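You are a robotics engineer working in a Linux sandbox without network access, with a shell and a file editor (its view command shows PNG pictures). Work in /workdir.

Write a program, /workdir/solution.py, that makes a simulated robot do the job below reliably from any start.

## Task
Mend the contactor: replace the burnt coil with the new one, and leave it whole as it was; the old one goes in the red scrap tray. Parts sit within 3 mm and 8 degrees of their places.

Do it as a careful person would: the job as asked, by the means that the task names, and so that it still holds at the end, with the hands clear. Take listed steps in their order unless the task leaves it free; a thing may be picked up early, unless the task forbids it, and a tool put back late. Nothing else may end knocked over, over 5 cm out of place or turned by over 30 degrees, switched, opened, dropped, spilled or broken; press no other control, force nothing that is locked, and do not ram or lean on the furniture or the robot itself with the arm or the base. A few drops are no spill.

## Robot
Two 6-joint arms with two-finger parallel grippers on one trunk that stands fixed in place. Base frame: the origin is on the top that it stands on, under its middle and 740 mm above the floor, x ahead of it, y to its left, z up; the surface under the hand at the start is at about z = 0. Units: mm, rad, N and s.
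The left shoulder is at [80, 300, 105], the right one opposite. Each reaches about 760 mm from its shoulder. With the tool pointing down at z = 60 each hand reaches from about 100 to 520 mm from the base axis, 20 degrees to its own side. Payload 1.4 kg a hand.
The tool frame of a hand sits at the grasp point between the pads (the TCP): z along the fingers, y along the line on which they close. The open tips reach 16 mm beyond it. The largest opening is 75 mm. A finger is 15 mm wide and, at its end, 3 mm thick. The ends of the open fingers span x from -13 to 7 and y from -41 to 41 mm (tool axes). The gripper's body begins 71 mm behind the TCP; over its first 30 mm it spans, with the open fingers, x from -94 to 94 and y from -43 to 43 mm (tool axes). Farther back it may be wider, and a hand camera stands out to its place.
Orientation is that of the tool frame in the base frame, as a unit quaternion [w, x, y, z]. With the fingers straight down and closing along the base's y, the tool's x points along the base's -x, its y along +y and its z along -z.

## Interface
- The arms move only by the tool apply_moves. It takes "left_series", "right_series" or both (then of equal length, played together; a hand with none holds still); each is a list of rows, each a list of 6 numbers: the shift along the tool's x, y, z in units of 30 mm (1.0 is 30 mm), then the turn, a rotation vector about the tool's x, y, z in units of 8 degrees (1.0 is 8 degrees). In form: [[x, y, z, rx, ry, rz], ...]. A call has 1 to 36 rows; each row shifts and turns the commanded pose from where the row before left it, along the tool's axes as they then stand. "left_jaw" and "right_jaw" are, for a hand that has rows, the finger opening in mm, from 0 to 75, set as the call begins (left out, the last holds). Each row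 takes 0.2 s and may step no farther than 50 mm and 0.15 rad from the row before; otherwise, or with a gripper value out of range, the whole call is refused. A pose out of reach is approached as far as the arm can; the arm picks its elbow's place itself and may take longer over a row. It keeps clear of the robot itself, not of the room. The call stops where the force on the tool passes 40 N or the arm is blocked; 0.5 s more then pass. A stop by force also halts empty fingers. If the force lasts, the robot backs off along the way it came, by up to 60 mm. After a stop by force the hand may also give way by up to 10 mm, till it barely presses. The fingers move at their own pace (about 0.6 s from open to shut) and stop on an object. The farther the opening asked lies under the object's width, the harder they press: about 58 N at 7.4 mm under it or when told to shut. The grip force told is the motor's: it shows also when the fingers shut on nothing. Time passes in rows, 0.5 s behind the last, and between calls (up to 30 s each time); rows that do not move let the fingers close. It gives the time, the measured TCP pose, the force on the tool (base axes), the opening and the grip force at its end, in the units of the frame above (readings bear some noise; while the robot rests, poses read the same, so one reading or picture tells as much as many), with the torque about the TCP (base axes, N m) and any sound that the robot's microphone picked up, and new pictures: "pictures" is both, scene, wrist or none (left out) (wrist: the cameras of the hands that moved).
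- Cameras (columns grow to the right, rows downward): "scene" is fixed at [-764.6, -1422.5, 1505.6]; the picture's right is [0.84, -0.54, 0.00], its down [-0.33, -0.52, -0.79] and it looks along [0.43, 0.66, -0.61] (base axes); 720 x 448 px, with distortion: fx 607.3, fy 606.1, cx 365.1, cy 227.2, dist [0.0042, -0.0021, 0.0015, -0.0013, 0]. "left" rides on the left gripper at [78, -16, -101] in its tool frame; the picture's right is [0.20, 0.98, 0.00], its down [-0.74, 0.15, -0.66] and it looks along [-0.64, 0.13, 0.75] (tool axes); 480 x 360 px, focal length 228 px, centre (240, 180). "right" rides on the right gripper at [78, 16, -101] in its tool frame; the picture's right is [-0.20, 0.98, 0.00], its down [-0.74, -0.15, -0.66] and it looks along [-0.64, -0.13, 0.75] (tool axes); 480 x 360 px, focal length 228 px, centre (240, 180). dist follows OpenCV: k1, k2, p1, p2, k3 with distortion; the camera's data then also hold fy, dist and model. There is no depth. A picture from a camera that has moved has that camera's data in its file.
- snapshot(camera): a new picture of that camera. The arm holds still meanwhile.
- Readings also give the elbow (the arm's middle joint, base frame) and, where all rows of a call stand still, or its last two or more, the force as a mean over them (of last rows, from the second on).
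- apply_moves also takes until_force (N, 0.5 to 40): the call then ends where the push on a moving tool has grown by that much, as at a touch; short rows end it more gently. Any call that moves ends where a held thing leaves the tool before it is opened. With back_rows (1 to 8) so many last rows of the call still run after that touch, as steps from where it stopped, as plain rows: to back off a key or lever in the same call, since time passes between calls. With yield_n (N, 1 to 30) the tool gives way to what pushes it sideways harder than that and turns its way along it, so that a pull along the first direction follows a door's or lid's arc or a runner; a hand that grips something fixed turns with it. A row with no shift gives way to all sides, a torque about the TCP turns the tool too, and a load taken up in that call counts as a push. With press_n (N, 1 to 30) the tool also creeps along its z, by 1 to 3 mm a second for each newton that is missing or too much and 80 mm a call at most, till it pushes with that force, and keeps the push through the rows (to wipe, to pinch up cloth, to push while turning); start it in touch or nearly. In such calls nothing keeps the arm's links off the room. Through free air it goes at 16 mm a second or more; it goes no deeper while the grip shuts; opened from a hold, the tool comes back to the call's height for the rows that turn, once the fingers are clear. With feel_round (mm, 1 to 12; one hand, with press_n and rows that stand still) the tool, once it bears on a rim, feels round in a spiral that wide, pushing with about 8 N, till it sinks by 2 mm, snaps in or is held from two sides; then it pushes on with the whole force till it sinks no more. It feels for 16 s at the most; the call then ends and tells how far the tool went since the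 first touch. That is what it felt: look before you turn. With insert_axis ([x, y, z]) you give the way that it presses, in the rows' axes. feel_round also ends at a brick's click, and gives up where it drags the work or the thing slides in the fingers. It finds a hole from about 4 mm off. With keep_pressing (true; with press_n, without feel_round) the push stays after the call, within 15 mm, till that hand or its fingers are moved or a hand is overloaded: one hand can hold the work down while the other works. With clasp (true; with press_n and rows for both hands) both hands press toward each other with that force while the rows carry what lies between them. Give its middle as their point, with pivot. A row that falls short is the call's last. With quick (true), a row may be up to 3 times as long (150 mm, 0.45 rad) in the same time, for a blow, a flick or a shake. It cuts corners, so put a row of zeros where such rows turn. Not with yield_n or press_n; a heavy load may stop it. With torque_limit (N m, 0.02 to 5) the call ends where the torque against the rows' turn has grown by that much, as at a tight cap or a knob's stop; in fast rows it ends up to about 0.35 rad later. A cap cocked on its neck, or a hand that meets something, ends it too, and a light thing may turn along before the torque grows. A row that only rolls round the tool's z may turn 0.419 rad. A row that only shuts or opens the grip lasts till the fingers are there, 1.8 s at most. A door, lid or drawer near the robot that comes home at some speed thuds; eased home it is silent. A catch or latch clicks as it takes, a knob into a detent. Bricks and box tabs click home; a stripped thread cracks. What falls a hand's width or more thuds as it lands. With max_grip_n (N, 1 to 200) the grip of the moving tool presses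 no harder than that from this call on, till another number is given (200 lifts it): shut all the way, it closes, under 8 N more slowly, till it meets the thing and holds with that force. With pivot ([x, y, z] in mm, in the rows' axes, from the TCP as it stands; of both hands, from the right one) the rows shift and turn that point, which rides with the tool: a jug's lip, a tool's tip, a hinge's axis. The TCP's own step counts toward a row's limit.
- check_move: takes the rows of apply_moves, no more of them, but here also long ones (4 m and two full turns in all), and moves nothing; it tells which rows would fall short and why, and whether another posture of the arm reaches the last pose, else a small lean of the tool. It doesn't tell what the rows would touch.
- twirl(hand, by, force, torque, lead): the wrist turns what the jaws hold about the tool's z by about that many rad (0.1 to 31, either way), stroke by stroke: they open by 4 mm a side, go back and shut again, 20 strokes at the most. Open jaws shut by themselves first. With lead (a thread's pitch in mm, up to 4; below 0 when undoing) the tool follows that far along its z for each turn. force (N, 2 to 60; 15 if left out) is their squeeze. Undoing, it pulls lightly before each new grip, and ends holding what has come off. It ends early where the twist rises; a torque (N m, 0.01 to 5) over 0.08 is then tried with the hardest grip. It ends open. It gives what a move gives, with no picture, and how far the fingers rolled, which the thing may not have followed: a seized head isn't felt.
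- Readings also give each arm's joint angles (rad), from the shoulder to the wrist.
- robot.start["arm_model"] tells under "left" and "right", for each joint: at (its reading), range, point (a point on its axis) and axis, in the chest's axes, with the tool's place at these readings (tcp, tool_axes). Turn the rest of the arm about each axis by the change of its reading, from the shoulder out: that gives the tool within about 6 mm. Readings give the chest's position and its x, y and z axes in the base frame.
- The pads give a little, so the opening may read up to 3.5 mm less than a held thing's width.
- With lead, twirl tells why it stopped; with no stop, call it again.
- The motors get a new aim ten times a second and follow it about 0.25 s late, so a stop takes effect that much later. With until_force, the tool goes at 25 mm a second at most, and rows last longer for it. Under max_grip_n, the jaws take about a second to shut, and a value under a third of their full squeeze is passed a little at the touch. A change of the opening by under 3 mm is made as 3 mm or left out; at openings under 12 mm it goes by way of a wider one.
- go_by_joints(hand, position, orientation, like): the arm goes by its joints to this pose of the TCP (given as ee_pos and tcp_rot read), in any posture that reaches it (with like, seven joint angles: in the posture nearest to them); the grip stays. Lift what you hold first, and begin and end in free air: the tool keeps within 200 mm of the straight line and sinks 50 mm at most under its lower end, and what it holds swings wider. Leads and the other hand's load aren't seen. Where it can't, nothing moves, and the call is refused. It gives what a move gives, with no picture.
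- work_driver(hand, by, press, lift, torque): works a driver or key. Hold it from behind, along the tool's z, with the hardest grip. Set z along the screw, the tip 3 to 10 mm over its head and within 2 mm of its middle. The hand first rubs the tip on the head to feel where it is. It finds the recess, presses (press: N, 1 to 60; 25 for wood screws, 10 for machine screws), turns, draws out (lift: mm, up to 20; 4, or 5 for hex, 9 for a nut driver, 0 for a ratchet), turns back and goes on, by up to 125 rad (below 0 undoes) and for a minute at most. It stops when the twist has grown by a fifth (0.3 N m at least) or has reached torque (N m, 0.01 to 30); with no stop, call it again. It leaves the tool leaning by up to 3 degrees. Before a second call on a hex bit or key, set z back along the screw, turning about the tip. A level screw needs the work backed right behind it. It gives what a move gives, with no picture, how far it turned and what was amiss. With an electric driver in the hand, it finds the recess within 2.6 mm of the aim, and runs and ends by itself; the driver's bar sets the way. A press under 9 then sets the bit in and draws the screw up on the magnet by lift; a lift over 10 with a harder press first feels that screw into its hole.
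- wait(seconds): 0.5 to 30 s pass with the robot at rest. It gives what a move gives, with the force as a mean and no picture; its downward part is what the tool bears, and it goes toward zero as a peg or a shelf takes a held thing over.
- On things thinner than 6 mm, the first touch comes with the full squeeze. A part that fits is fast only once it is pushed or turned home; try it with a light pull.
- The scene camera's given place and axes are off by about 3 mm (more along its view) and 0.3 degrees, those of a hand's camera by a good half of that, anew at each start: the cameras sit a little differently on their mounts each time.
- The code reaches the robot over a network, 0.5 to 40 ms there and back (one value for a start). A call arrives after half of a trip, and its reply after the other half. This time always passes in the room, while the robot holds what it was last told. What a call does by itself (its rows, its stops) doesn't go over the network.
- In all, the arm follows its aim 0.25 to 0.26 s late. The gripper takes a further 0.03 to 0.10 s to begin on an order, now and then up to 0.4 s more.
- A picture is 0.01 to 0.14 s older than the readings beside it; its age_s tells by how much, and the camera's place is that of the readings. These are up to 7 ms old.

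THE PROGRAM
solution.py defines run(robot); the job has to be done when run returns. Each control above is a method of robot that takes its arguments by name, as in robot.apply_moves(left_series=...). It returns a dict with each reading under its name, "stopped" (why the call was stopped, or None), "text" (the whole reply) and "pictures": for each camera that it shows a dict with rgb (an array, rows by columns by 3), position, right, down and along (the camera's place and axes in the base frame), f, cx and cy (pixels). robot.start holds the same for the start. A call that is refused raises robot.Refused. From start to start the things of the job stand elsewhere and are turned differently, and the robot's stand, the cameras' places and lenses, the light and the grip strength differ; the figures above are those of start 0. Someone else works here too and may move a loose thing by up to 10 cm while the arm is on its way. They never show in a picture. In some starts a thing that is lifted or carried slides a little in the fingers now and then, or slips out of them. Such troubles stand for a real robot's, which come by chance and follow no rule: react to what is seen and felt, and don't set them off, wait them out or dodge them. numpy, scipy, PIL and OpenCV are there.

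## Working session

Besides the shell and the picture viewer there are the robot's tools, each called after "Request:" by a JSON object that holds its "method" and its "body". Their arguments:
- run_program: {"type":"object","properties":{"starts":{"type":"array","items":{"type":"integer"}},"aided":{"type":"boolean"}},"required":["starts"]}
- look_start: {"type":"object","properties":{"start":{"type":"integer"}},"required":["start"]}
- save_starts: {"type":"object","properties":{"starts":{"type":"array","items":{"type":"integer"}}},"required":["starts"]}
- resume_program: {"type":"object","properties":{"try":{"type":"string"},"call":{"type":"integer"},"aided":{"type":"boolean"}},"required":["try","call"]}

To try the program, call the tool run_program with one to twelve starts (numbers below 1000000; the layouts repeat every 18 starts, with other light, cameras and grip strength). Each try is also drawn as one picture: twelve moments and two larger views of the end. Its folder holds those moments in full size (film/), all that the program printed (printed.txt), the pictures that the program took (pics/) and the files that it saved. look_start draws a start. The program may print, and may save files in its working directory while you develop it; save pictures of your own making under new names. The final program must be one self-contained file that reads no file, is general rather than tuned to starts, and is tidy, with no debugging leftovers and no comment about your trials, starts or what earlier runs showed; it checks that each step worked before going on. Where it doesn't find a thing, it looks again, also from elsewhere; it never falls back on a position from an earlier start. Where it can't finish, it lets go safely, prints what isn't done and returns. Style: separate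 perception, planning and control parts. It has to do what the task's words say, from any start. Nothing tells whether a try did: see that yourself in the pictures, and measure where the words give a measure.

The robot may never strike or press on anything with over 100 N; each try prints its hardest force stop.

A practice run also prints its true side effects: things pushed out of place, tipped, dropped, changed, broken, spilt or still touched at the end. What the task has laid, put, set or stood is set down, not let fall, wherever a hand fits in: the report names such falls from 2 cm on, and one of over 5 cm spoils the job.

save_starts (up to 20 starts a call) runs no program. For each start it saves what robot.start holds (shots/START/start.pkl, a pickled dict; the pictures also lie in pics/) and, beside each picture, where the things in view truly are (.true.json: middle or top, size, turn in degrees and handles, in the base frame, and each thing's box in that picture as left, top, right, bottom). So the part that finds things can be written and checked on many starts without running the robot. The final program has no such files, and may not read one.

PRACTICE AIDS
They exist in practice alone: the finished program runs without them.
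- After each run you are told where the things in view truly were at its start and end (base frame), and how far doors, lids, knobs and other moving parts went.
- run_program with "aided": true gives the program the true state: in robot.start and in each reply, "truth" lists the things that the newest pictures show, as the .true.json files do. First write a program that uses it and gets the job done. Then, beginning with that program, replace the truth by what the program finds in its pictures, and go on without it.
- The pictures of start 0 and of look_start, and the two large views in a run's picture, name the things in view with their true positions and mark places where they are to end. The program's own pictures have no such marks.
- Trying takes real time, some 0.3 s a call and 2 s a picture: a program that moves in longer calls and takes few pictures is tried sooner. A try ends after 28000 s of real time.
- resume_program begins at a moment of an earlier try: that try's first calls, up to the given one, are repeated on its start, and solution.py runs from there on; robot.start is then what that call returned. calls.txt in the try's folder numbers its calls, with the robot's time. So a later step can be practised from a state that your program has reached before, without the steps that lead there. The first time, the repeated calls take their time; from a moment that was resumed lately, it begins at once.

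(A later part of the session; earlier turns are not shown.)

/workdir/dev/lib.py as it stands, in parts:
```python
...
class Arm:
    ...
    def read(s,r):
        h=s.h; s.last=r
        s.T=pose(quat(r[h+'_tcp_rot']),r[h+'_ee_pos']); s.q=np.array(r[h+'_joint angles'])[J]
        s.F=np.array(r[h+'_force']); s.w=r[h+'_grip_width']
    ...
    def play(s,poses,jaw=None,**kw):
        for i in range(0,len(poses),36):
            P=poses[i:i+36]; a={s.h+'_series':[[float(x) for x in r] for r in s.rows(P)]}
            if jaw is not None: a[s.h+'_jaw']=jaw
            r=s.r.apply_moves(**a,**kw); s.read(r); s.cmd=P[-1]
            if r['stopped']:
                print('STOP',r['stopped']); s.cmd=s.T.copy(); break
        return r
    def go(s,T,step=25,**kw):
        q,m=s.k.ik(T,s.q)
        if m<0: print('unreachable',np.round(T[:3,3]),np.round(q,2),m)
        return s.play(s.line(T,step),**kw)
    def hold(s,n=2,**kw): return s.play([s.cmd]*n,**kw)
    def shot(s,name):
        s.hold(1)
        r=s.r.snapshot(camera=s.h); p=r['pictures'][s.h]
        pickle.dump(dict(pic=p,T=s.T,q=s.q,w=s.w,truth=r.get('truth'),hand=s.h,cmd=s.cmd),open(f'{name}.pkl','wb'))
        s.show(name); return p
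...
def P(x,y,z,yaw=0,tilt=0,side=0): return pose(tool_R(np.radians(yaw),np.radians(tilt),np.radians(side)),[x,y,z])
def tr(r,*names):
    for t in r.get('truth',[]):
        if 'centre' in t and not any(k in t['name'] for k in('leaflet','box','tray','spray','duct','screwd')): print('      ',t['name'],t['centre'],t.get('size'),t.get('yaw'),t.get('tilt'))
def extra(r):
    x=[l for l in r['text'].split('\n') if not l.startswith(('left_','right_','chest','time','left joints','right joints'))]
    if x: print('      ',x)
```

View /tmp/v.png

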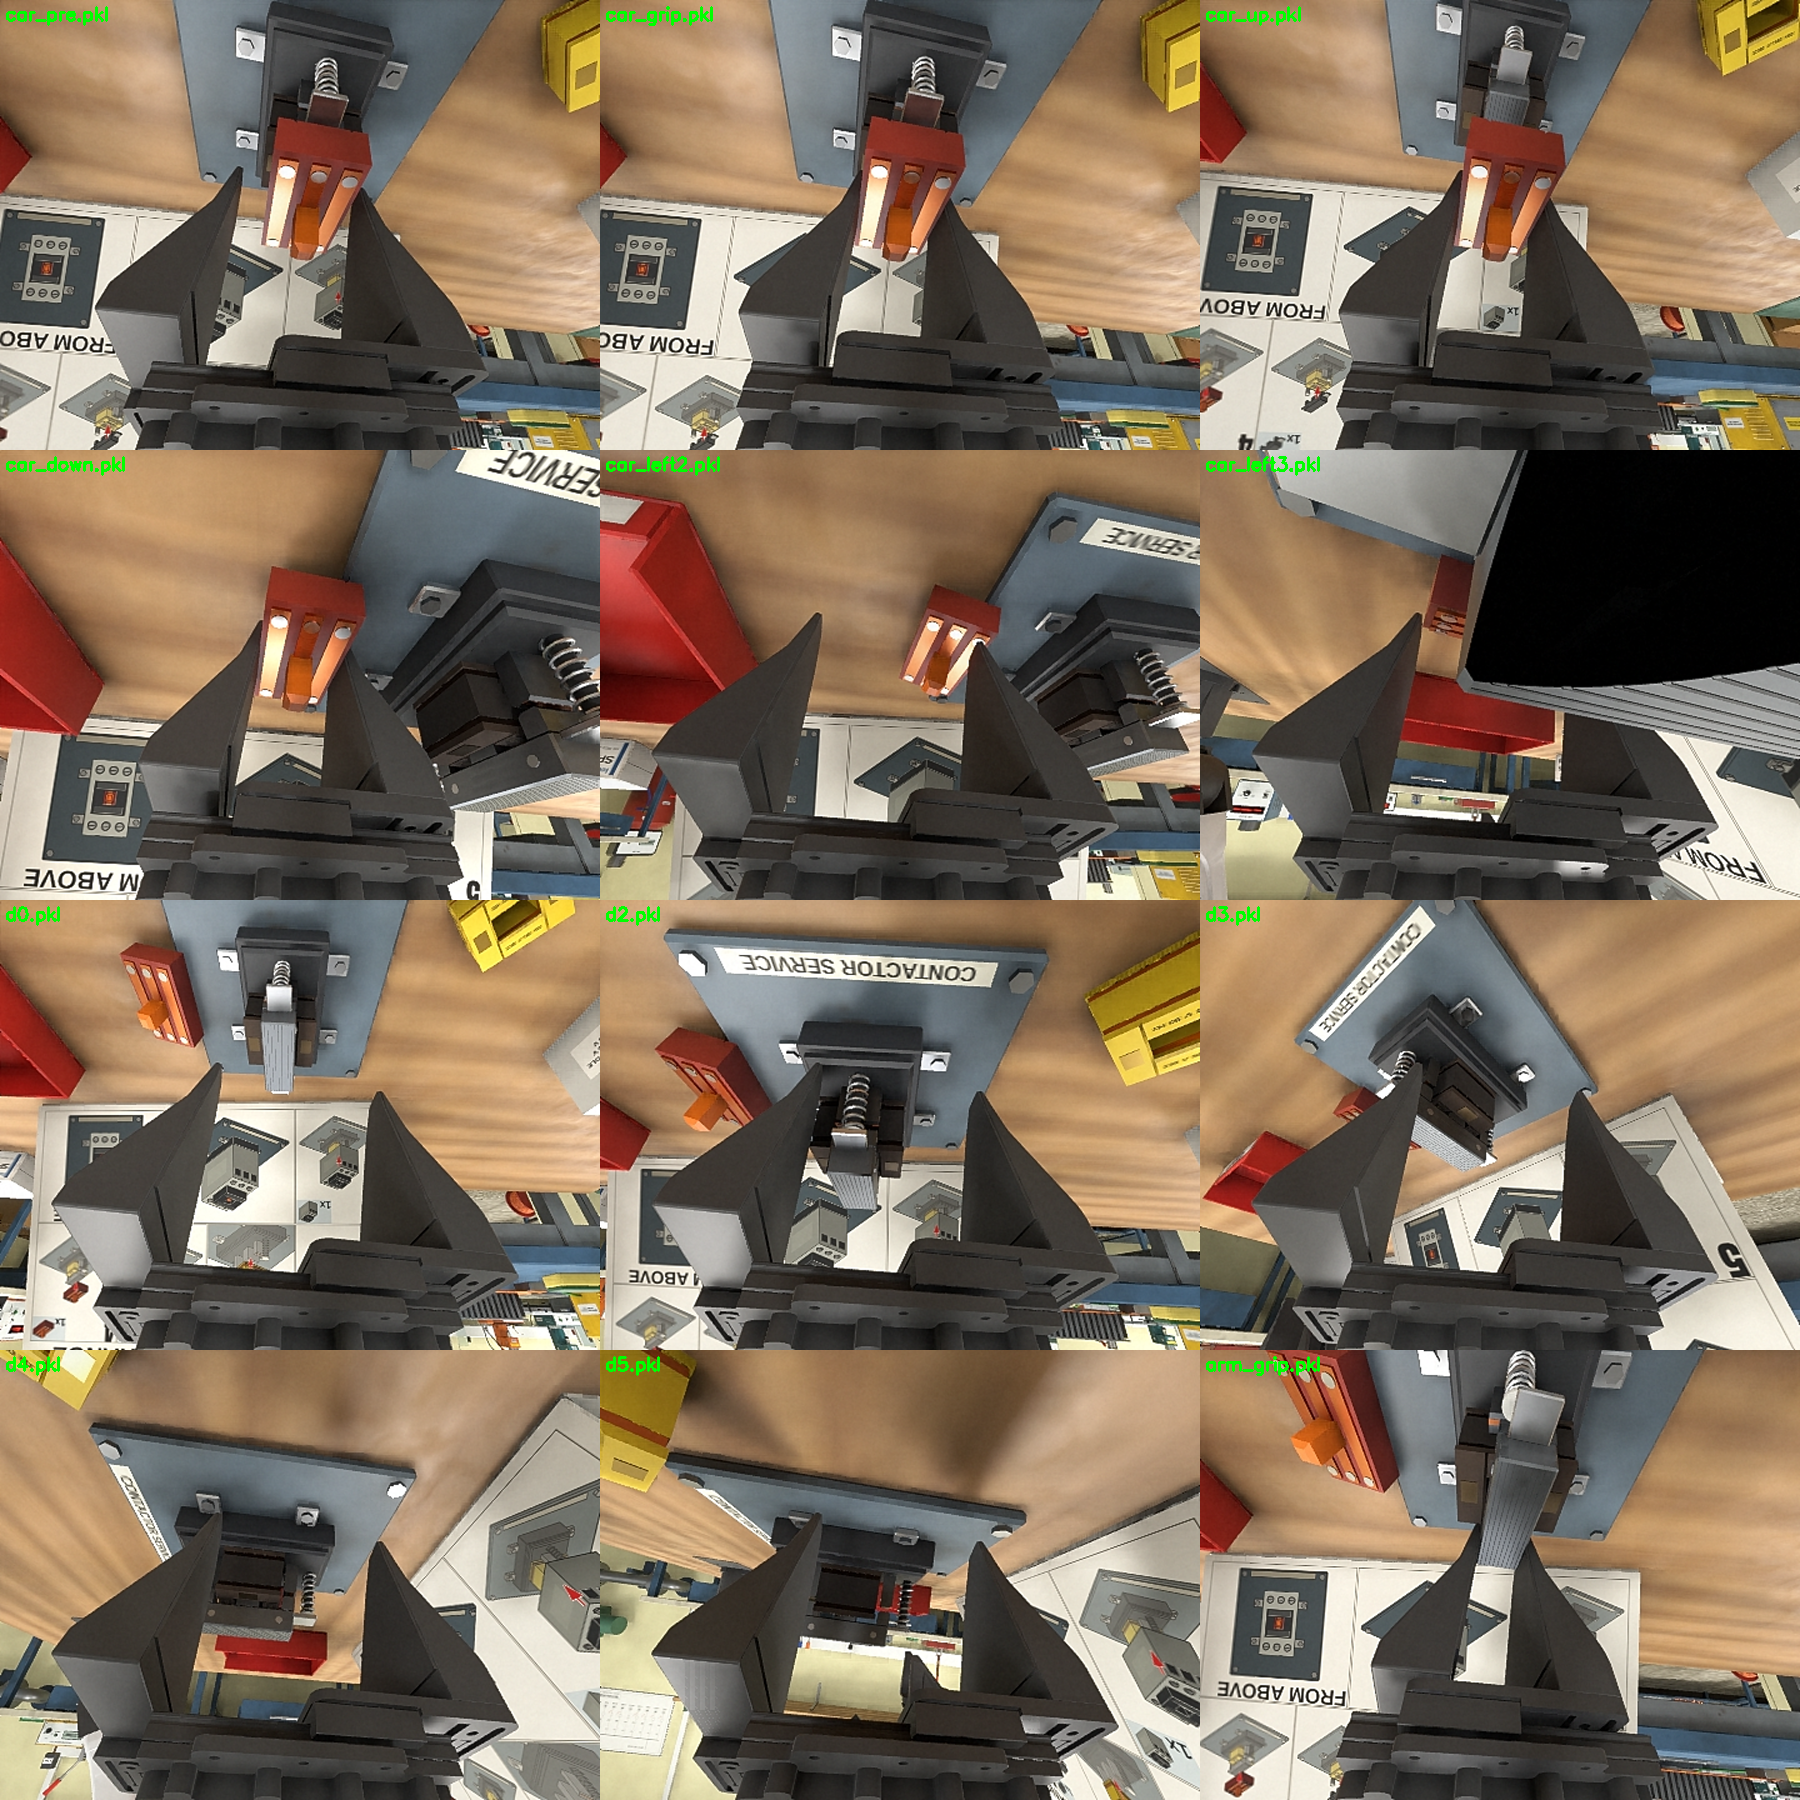

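```bash
cd /workdir/runs/005_start3; python3 - <<'E'
import pickle,cv2,numpy as np
def crop(n,x,y,w=200,h=150,k=3):
    im=pickle.load(open(n+'.pkl','rb'))['pic']['rgb'][:,:,::-1]
    im=cv2.resize(im[y:y+h,x:x+w],None,fx=k,fy=k,interpolation=cv2.INTER_CUBIC)
    im=(255*(im/255.)**.65).astype(np.uint8); cv2.putText(im,n,(5,20),0,.6,(0,255,0),2); return im
L=[crop('e0',140,10),crop('e1',140,10),crop('e2',140,90),crop('e3',140,50),crop('e4',140,80),crop('e5',140,100),crop('arm_left',220,10),crop('arm_left2',220,60),crop('arm_left3',140,40)]
cv2.imwrite('/tmp/v.png',np.vstack([np.hstack(L[i:i+3]) for i in range(0,9,3)]))
E
```

```text
(no output)
```

View /tmp/v.png

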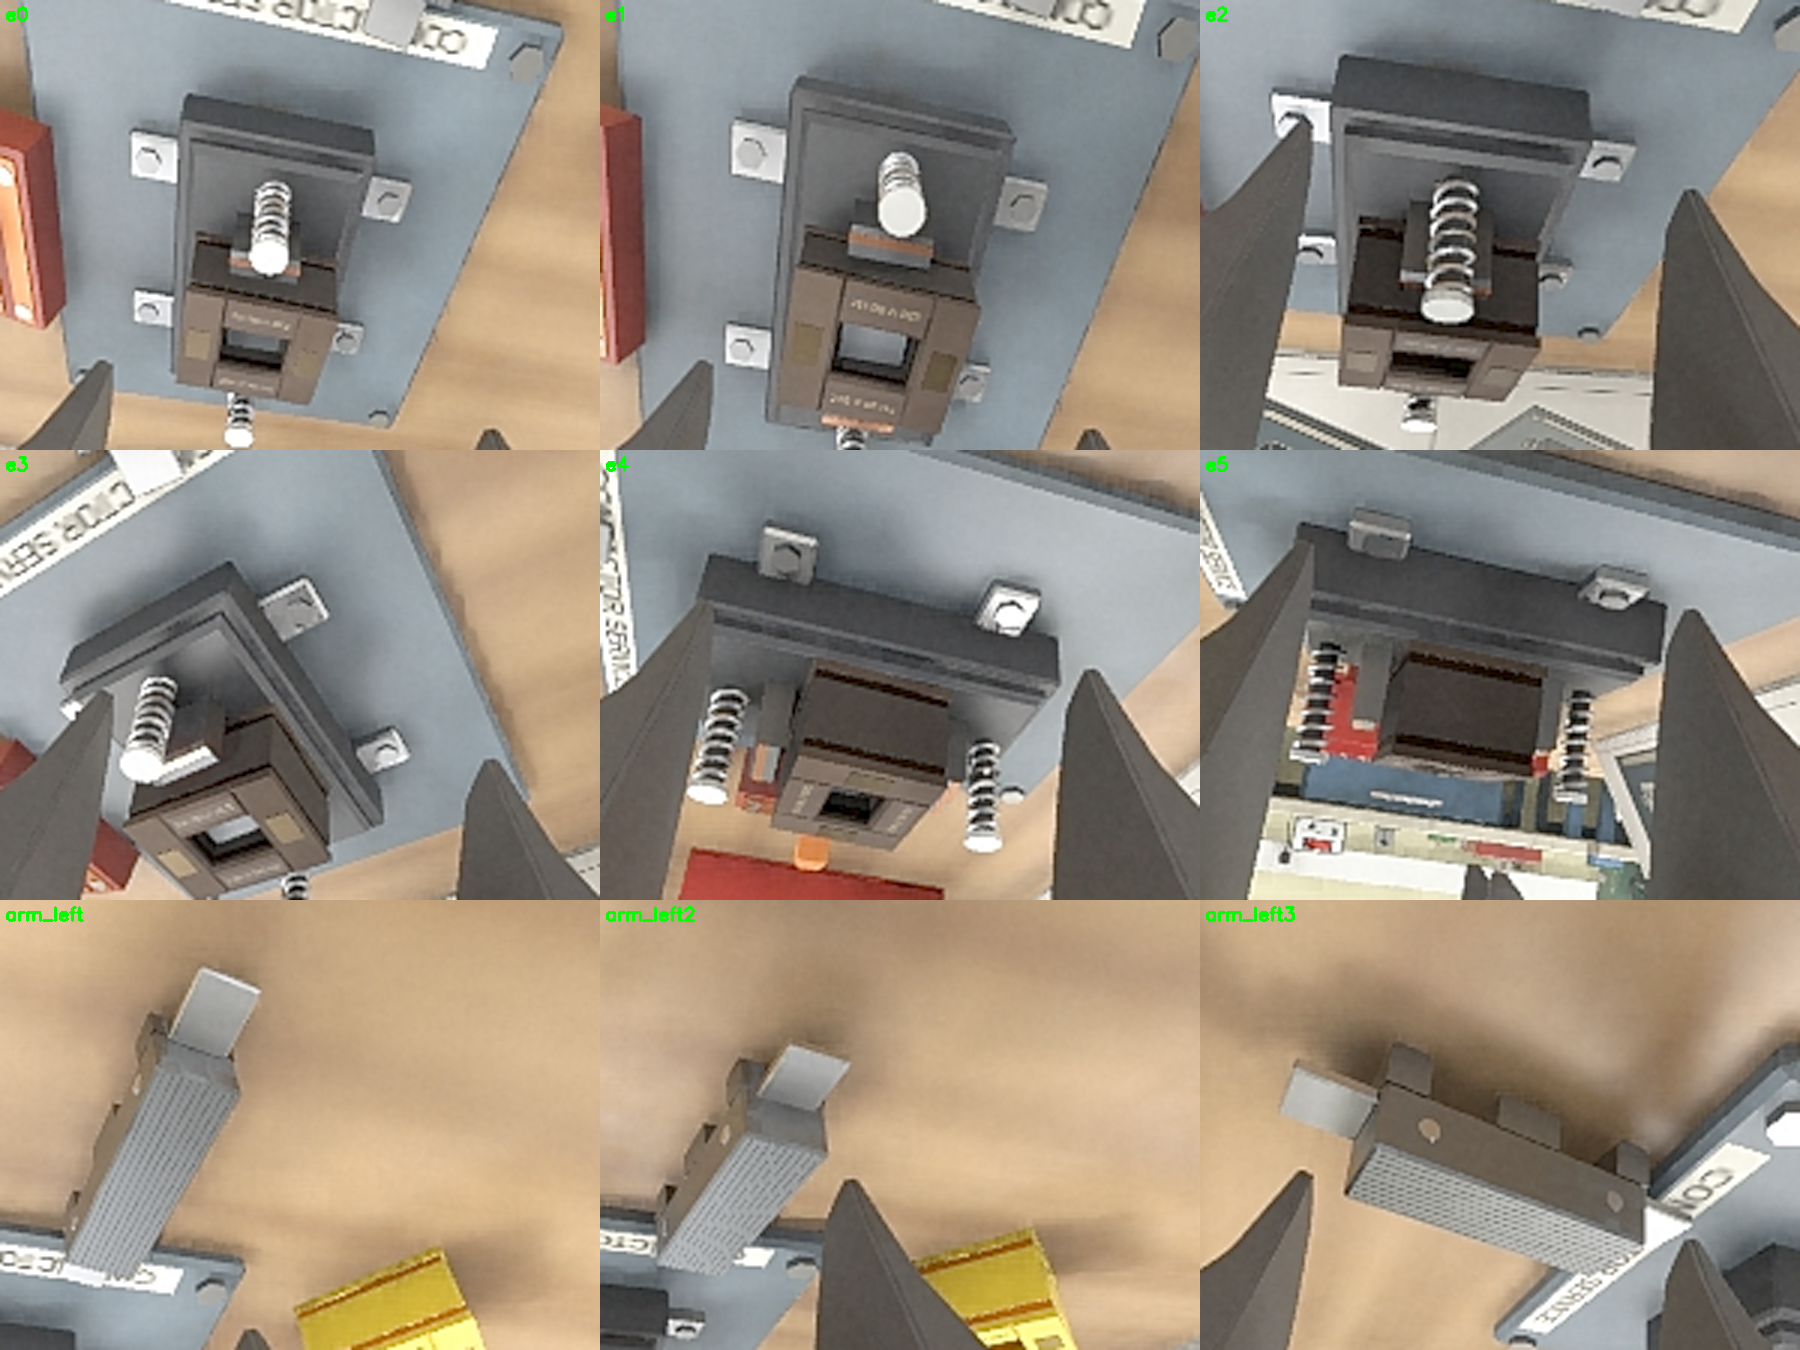

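```bash
cd /workdir; python3 - <<'E'
s=open('dev/lib.py').read()
s=s.replace("""            if r['stopped']:""","""            if 'out of reach' in r['text']:
                extra(r); s.cmd=s.T.copy(); break
            if r['stopped']:""")
open('dev/lib.py','w').write(s)
E
cat > solution.py <<'E'
import sys; sys.path.insert(0,'/workdir/dev')
from lib import *
def views(L,robot,p):
    L.go(P(250,50,150,0,15)); L.shot(p+'0');tr(robot.snapshot(camera='left'))
    L.go(P(290,50,120,0,0)); L.shot(p+'1')
    L.go(P(240,50,100,0,10)); L.go(P(240,50,60,0,20)); L.shot(p+'2')
    L.go(P(240,50,100,0,10)); L.go(P(260,90,100,-40,10)); L.shot(p+'3')
    L.go(P(295,110,70,-85,20)); L.shot(p+'4')
    L.go(P(295,120,45,-85,40)); L.shot(p+'5')
    L.go(P(290,130,150,-45,15)); L.go(P(290,46,150,0,15));
def under(L,R,name):
    L.go(P(220,100,200,-30,40)); L.go(P(200,30,230,-70,85))
    R.go(P(200,-120,190,70,50)); R.shot(name+'_u0'); R.go(P(200,-60,200,80,50)); R.shot(name+'_u1'); R.go(P(210,-70,250,80,30)); R.shot(name+'_u2')
    R.go(P(220,-200,170,20,20)); L.go(P(220,100,200,-30,40))
def take(L,R,robot,z,w,name,dest,zd):
    L.go(P(299,45,150,0,15)); L.go(P(299,45,z,0,15),step=10,jaw=w+20); L.shot(name+'_pre')
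    L.hold(5,jaw=w-10); L.shot(name+'_grip')
    for zz in range(z+10,z+55,10):
        L.go(P(299,45.5,zz,0,15),step=5); L.shot(name+f'_up{zz}'); extra(L.last)
    tr(robot.snapshot(camera='left'))
    L.go(P(299,45.5,170,0,15)); under(L,R,name); L.go(P(*dest,170,0,15));L.go(P(*dest,zd+30,0,15)); L.go(P(*dest,zd-15,0,15),step=3,until_force=4); L.shot(name+'_down')
    L.hold(4,jaw=75); L.go(P(*dest,90,0,15)); L.shot(name+'_left'); tr(robot.snapshot(camera='left'))
    L.go(P(dest[0]-30,dest[1],50,0,20)); L.shot(name+'_left2'); L.go(P(dest[0]-30,dest[1],90,0,20));
    L.go(P(dest[0],dest[1]+25,90,-60,20)); L.go(P(dest[0],dest[1]+25,50,-60,30)); L.shot(name+'_left3');  L.go(P(dest[0],dest[1]+25,90,-60,20)); L.go(P(*dest,160,0,15))
def run(robot):
    L=Arm(robot,'left'); R=Arm(robot,'right'); L.cmd=P(290,46,160,0,15)
    R.go(P(220,-250,170,10,20))
    take(L,R,robot,82,36,'car',(350,190),16)
    views(L,robot,'d')
    take(L,R,robot,77,20,'arm',(150,100),22)
    take(L,R,robot,55,46,'old',(200,-70),22)
    views(L,robot,'f')
    L.go(P(220,180,150,0,10)); L.go(P(220,180,90,0,10)); L.shot('n0'); L.go(P(220,180,90,45,10)); L.shot('n1');  L.go(P(215,165,50,45,20)); L.shot('n2'); L.go(P(220,180,90,45,10)); L.go(P(220,180,70,-45,10)); L.shot('n3')
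    L.go(P(250,250,170,0,15)); L.go(P(300,330,170,0,15)); L.shot('cv0'); L.go(P(300,330,50,0,15),step=10); L.hold(5,jaw=48); L.go(P(300,330,170,0,15)); under(L,R,'cov')
    robot.snapshot(camera='scene')
E
```

```text
(no output)
```

Request:
{"method": "resume_program", "body": {"try": "004_start3", "call": 69, "aided": true}}

```text
start 3: the program ran to its end; ended at 308 s after 253 calls; force stops 0; side effects: ct cover is still touched; ct burnt was dropped, not set down; picture: runs/006_start3/film.png
truly, at the start (base frame, mm): new coil middle [231.0, 180.0, 15.0], turned -43.0 degrees; contact carrier middle [300.0, 50.0, 91.0], turned -90.0 degrees; contactor cover middle [300.0, 50.0, 70.0], turned -90.0 degrees; red scrap tray top [320.0, -220.0, 3.0], turned -90.0 degrees; red scrap tray middle [320.0, -220.0, 20.0], turned -90.0 degrees; parts box middle [620.0, -420.0, 25.0], turned -96.0 degrees; contactor leaflet middle [535.0, -32.0, 133.0], turned -86.0 degrees
truly, at the end (base frame, mm): steel armature middle [154.0, 109.0, 12.0], turned -90.0 degrees; contact carrier middle [353.0, 193.0, 20.0], turned -93.0 degrees; contactor cover middle [217.0, 104.0, 176.0], turned -122.0 degrees; burnt coil middle [213.0, -68.0, 15.0], turned -84.0 degrees; red scrap tray top [320.0, -220.0, 3.0], turned -90.0 degrees; red scrap tray middle [320.0, -220.0, 20.0], turned -90.0 degrees; contactor leaflet middle [535.0, -32.0, 133.0], turned -86.0 degrees
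f reach, approached as far as the arm can: row 1 (row 1: the arm would meet the other arm; short by 22.0 mm and 0.017 rad)']
old_left2 left t 236.5 pos [200.2 -69.9 129. ] cmd [200.2 -69.9 129. ] F [ 0.2 -1.3  0.2] w 75.0 ff 0.1 []
       ['left hand out of reach, approached as far as the arm can: row 1 (row 1: the arm would meet the other arm; short by 23.0 mm and 0.035 rad)']
       ['left hand out of reach, approached as far as the arm can: row 2 (row 2: the arm would meet the other arm; short by 3.0 mm and 0.052 rad)']
old_left3 left t 241.4 pos [194.1 -39.2  46.9] cmd [200. -45.  50.] F [ 0.  -1.2  0.4] w 75.0 ff 0.0 []
       ['left hand out of reach, approached as far as the arm can: row 11 (row 11: the arm would meet the other arm; short by 7.0 mm and 0.087 rad)']
f0 left t 247.3 pos [250.   49.  147.9] cmd [250.  50. 150.] F [ 0.8 -1.3  0.8] w 75.0 ff 0.0 []
       new coil [231.0, 180.0, 15.0] [46.0, 38.0, 30.0] -43.0 0
       steel armature [154.0, 109.0, 12.0] [20.0, 88.0, 23.0] -90.0 0
       contact carrier [353.0, 193.0, 20.0] [36.0, 68.0, 40.0] -93.0 0
       contactor cover [300.0, 327.0, 44.0] [58.0, 100.0, 88.0] -90.0 0
       burnt coil [213.0, -68.0, 15.0] [46.0, 38.0, 30.0] -84.0 0
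f1 left t 249.2 pos [288.8  49.9 121.2] cmd [290.  50. 120.] F [-1.9  1.8 -0.4] w 75.0 ff 0.1 []
f2 left t 252.0 pos [240.9  49.3  60.4] cmd [240.  50.  60.] F [ 1.6 -0.8  0.1] w 75.0 ff 0.0 []
f3 left t 255.6 pos [260.6  88.6  99.7] cmd [260.  90. 100.] F [ 0.8 -1.9  1.3] w 75.0 ff 0.0 []
f4 left t 258.7 pos [295.9 109.8  71.6] cmd [295. 110.  70.] F [ 1.7 -0.3  0.5] w 75.0 ff 0.0 []
f5 left t 260.7 pos [295.2 120.3  46.4] cmd [295. 120.  45.] F [ 0.9 -0.7  0.7] w 75.0 ff 0.0 []
n0 left t 269.1 pos [219.9 177.5  93.8] cmd [220. 180.  90.] F [ 0.7 -0.3  1.4] w 75.0 ff 0.1 []
n1 left t 272.0 pos [219.7 176.1  91.9] cmd [220. 180.  90.] F [ 0.2  0.  -0.3] w 75.0 ff 0.0 []
n2 left t 273.7 pos [214.4 163.4  52.2] cmd [215. 165.  50.] F [-0.3  0.6  1.8] w 75.0 ff 0.0 []
n3 left t 279.1 pos [221.5 179.7  74.3] cmd [220. 180.  70.] F [0.1 0.1 0.3] w 75.0 ff 0.0 []
cv0 left t 283.3 pos [293.8 329.4 173.8] cmd [300. 330. 170.] F [-1.4 -0.5 -1.7] w 75.0 ff 0.0 []
cov_u0 right t 298.2 pos [ 199.2 -120.1  194.4] cmd [ 200. -120.  190.] F [0.4 0.1 1.4] w 75.0 ff 0.1 []
cov_u1 right t 300.1 pos [194.2 -62.3 198.1] cmd [200. -60. 200.] F [ 0.3 -1.8 -1. ] w 75.0 ff 0.0 []
cov_u2 right t 302.2 pos [205.7 -70.  251. ] cmd [210. -70. 250.] F [-0.7 -1.1 -1.4] w 75.0 ff 0.1 []
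```

```bash
cd /workdir/runs/006_start3; grep -i -E 'reach|STOP' printed.txt | cut -c1-200; python3 - <<'E'
import pickle,cv2,numpy as np
def crop(n,x,y,w=200,h=150,k=3):
    im=pickle.load(open(n+'.pkl','rb'))['pic']['rgb'][:,:,::-1]
    im=cv2.resize(im[y:y+h,x:x+w],None,fx=k,fy=k,interpolation=cv2.INTER_CUBIC)
    im=(255*(im/255.)**.65).astype(np.uint8); cv2.putText(im,n,(5,20),0,.6,(0,255,0),2); return im
L=[crop('f1',140,10),crop('f2',140,90),crop('f4',140,80),crop('car_u1',140,90),crop('arm_u1',140,90),crop('old_u1',140,90),crop('cov_u0',140,90),crop('cov_u1',140,90),crop('n2',140,70)]
cv2.imwrite('/tmp/v.png',np.vstack([np.hstack(L[i:i+3]) for i in range(0,9,3)]))
E
```

```text
STOP stopped in row 13 (left hand): the force on the tool changed by as much as was asked; the commanded pose now lies on the row's line, as far along as the tool got
STOP stopped in row 11 (left hand): the force on the tool changed by as much as was asked; the commanded pose now lies on the row's line, as far along as the tool got
       ["left hand out of reach, approached as far as the arm can: row 2 (row 2: the arm would meet the robot's body; short by 20.0 mm and 0.087 rad)"]
unreachable [200. -70. 170.] [1.21 0.51 0.98 1.56 1.82 1.2 ] -0.025098965366316284
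       ['left hand out of reach, approached as far as the arm can: row 7 (row 7: the arm would meet the other arm; short by 5.0 mm and 0.017 rad)']
       ['left hand out of reach, approached as far as the arm can: row 2 (row 2: the arm would meet the other arm; short by 3.0 mm and 0.0 rad)']
       ['left hand out of reach, approached as far as the arm can: row 1 (row 1: the arm would meet the other arm; short by 3.0 mm and 0.0 rad)']
       ['left hand out of reach, approached as far as the arm can: row 1 (row 1: the arm would meet the other arm; short by 20.0 mm and 0.017 rad)']
       ['left hand out of reach, approached as far as the arm can: row 1 (row 1: the arm would meet the other arm; short by 22.0 mm and 0.017 rad)']
       ['left hand out of reach, approached as far as the arm can: row 1 (row 1: the arm would meet the other arm; short by 23.0 mm and 0.035 rad)']
       ['left hand out of reach, approached as far as the arm can: row 2 (row 2: the arm would meet the other arm; short by 3.0 mm and 0.052 rad)']
       ['left hand out of reach, approached as far as the arm can: row 11 (row 11: the arm would meet the other arm; short by 7.0 mm and 0.087 rad)']
```

View /tmp/v.png

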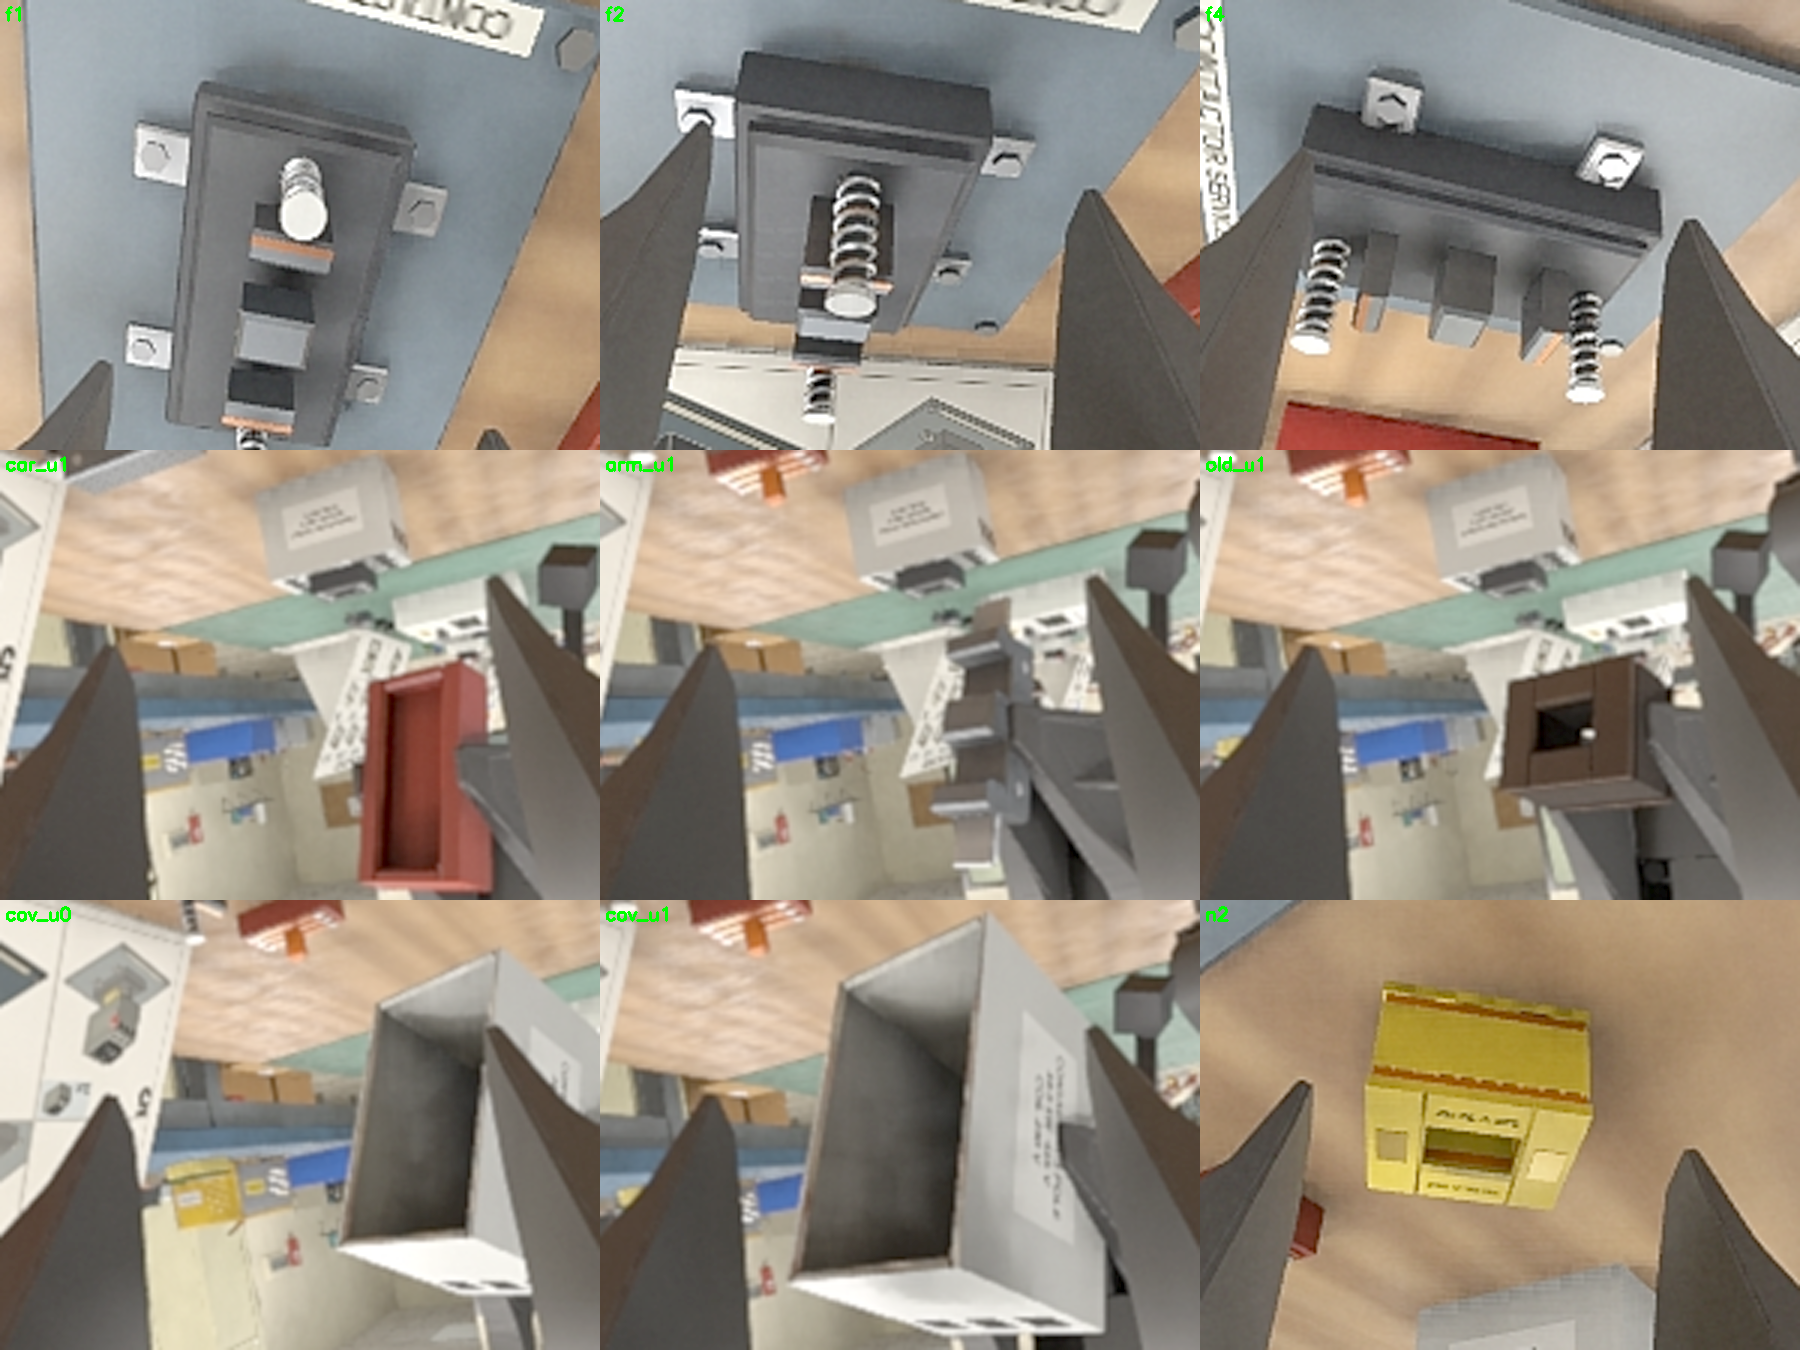

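```bash
cd /workdir; cat > dev/grid.py <<'E'
import pickle,cv2,numpy as np
def grid(f,x,y,w,h,k,g=.75):
    im=pickle.load(open(f,'rb'))['pic']['rgb'][:,:,::-1] if f.endswith('pkl') else cv2.imread(f)
    im=cv2.resize(im[y:y+h,x:x+w],None,fx=k,fy=k,interpolation=cv2.INTER_CUBIC)
    im=(255*(im/255.)**g).astype(np.uint8)
    cv2.putText(im,f.split('/')[-1]+f' o=({x},{y}) k={k}',(5,h*k-8),0,.6,(0,255,0),2); return im
E
python3 - <<'E'
import sys; sys.path.insert(0,'dev')
from grid import *
L=[grid('runs/004_start3/c3.pkl',110,20,240,240,4),grid('runs/004_start3/c5.pkl',130,40,240,240,4)]
L2=[grid('runs/003_start3/a1.pkl',140,0,240,180,4),grid('runs/003_start3/a3.pkl',130,0,240,240,4)]
L2[0]=np.vstack([L2[0],np.zeros((240,960,3),np.uint8)])
cv2.imwrite('/tmp/v.png',np.vstack([np.hstack(L),np.hstack(L2)]))
E
```

```text
(no output)
```

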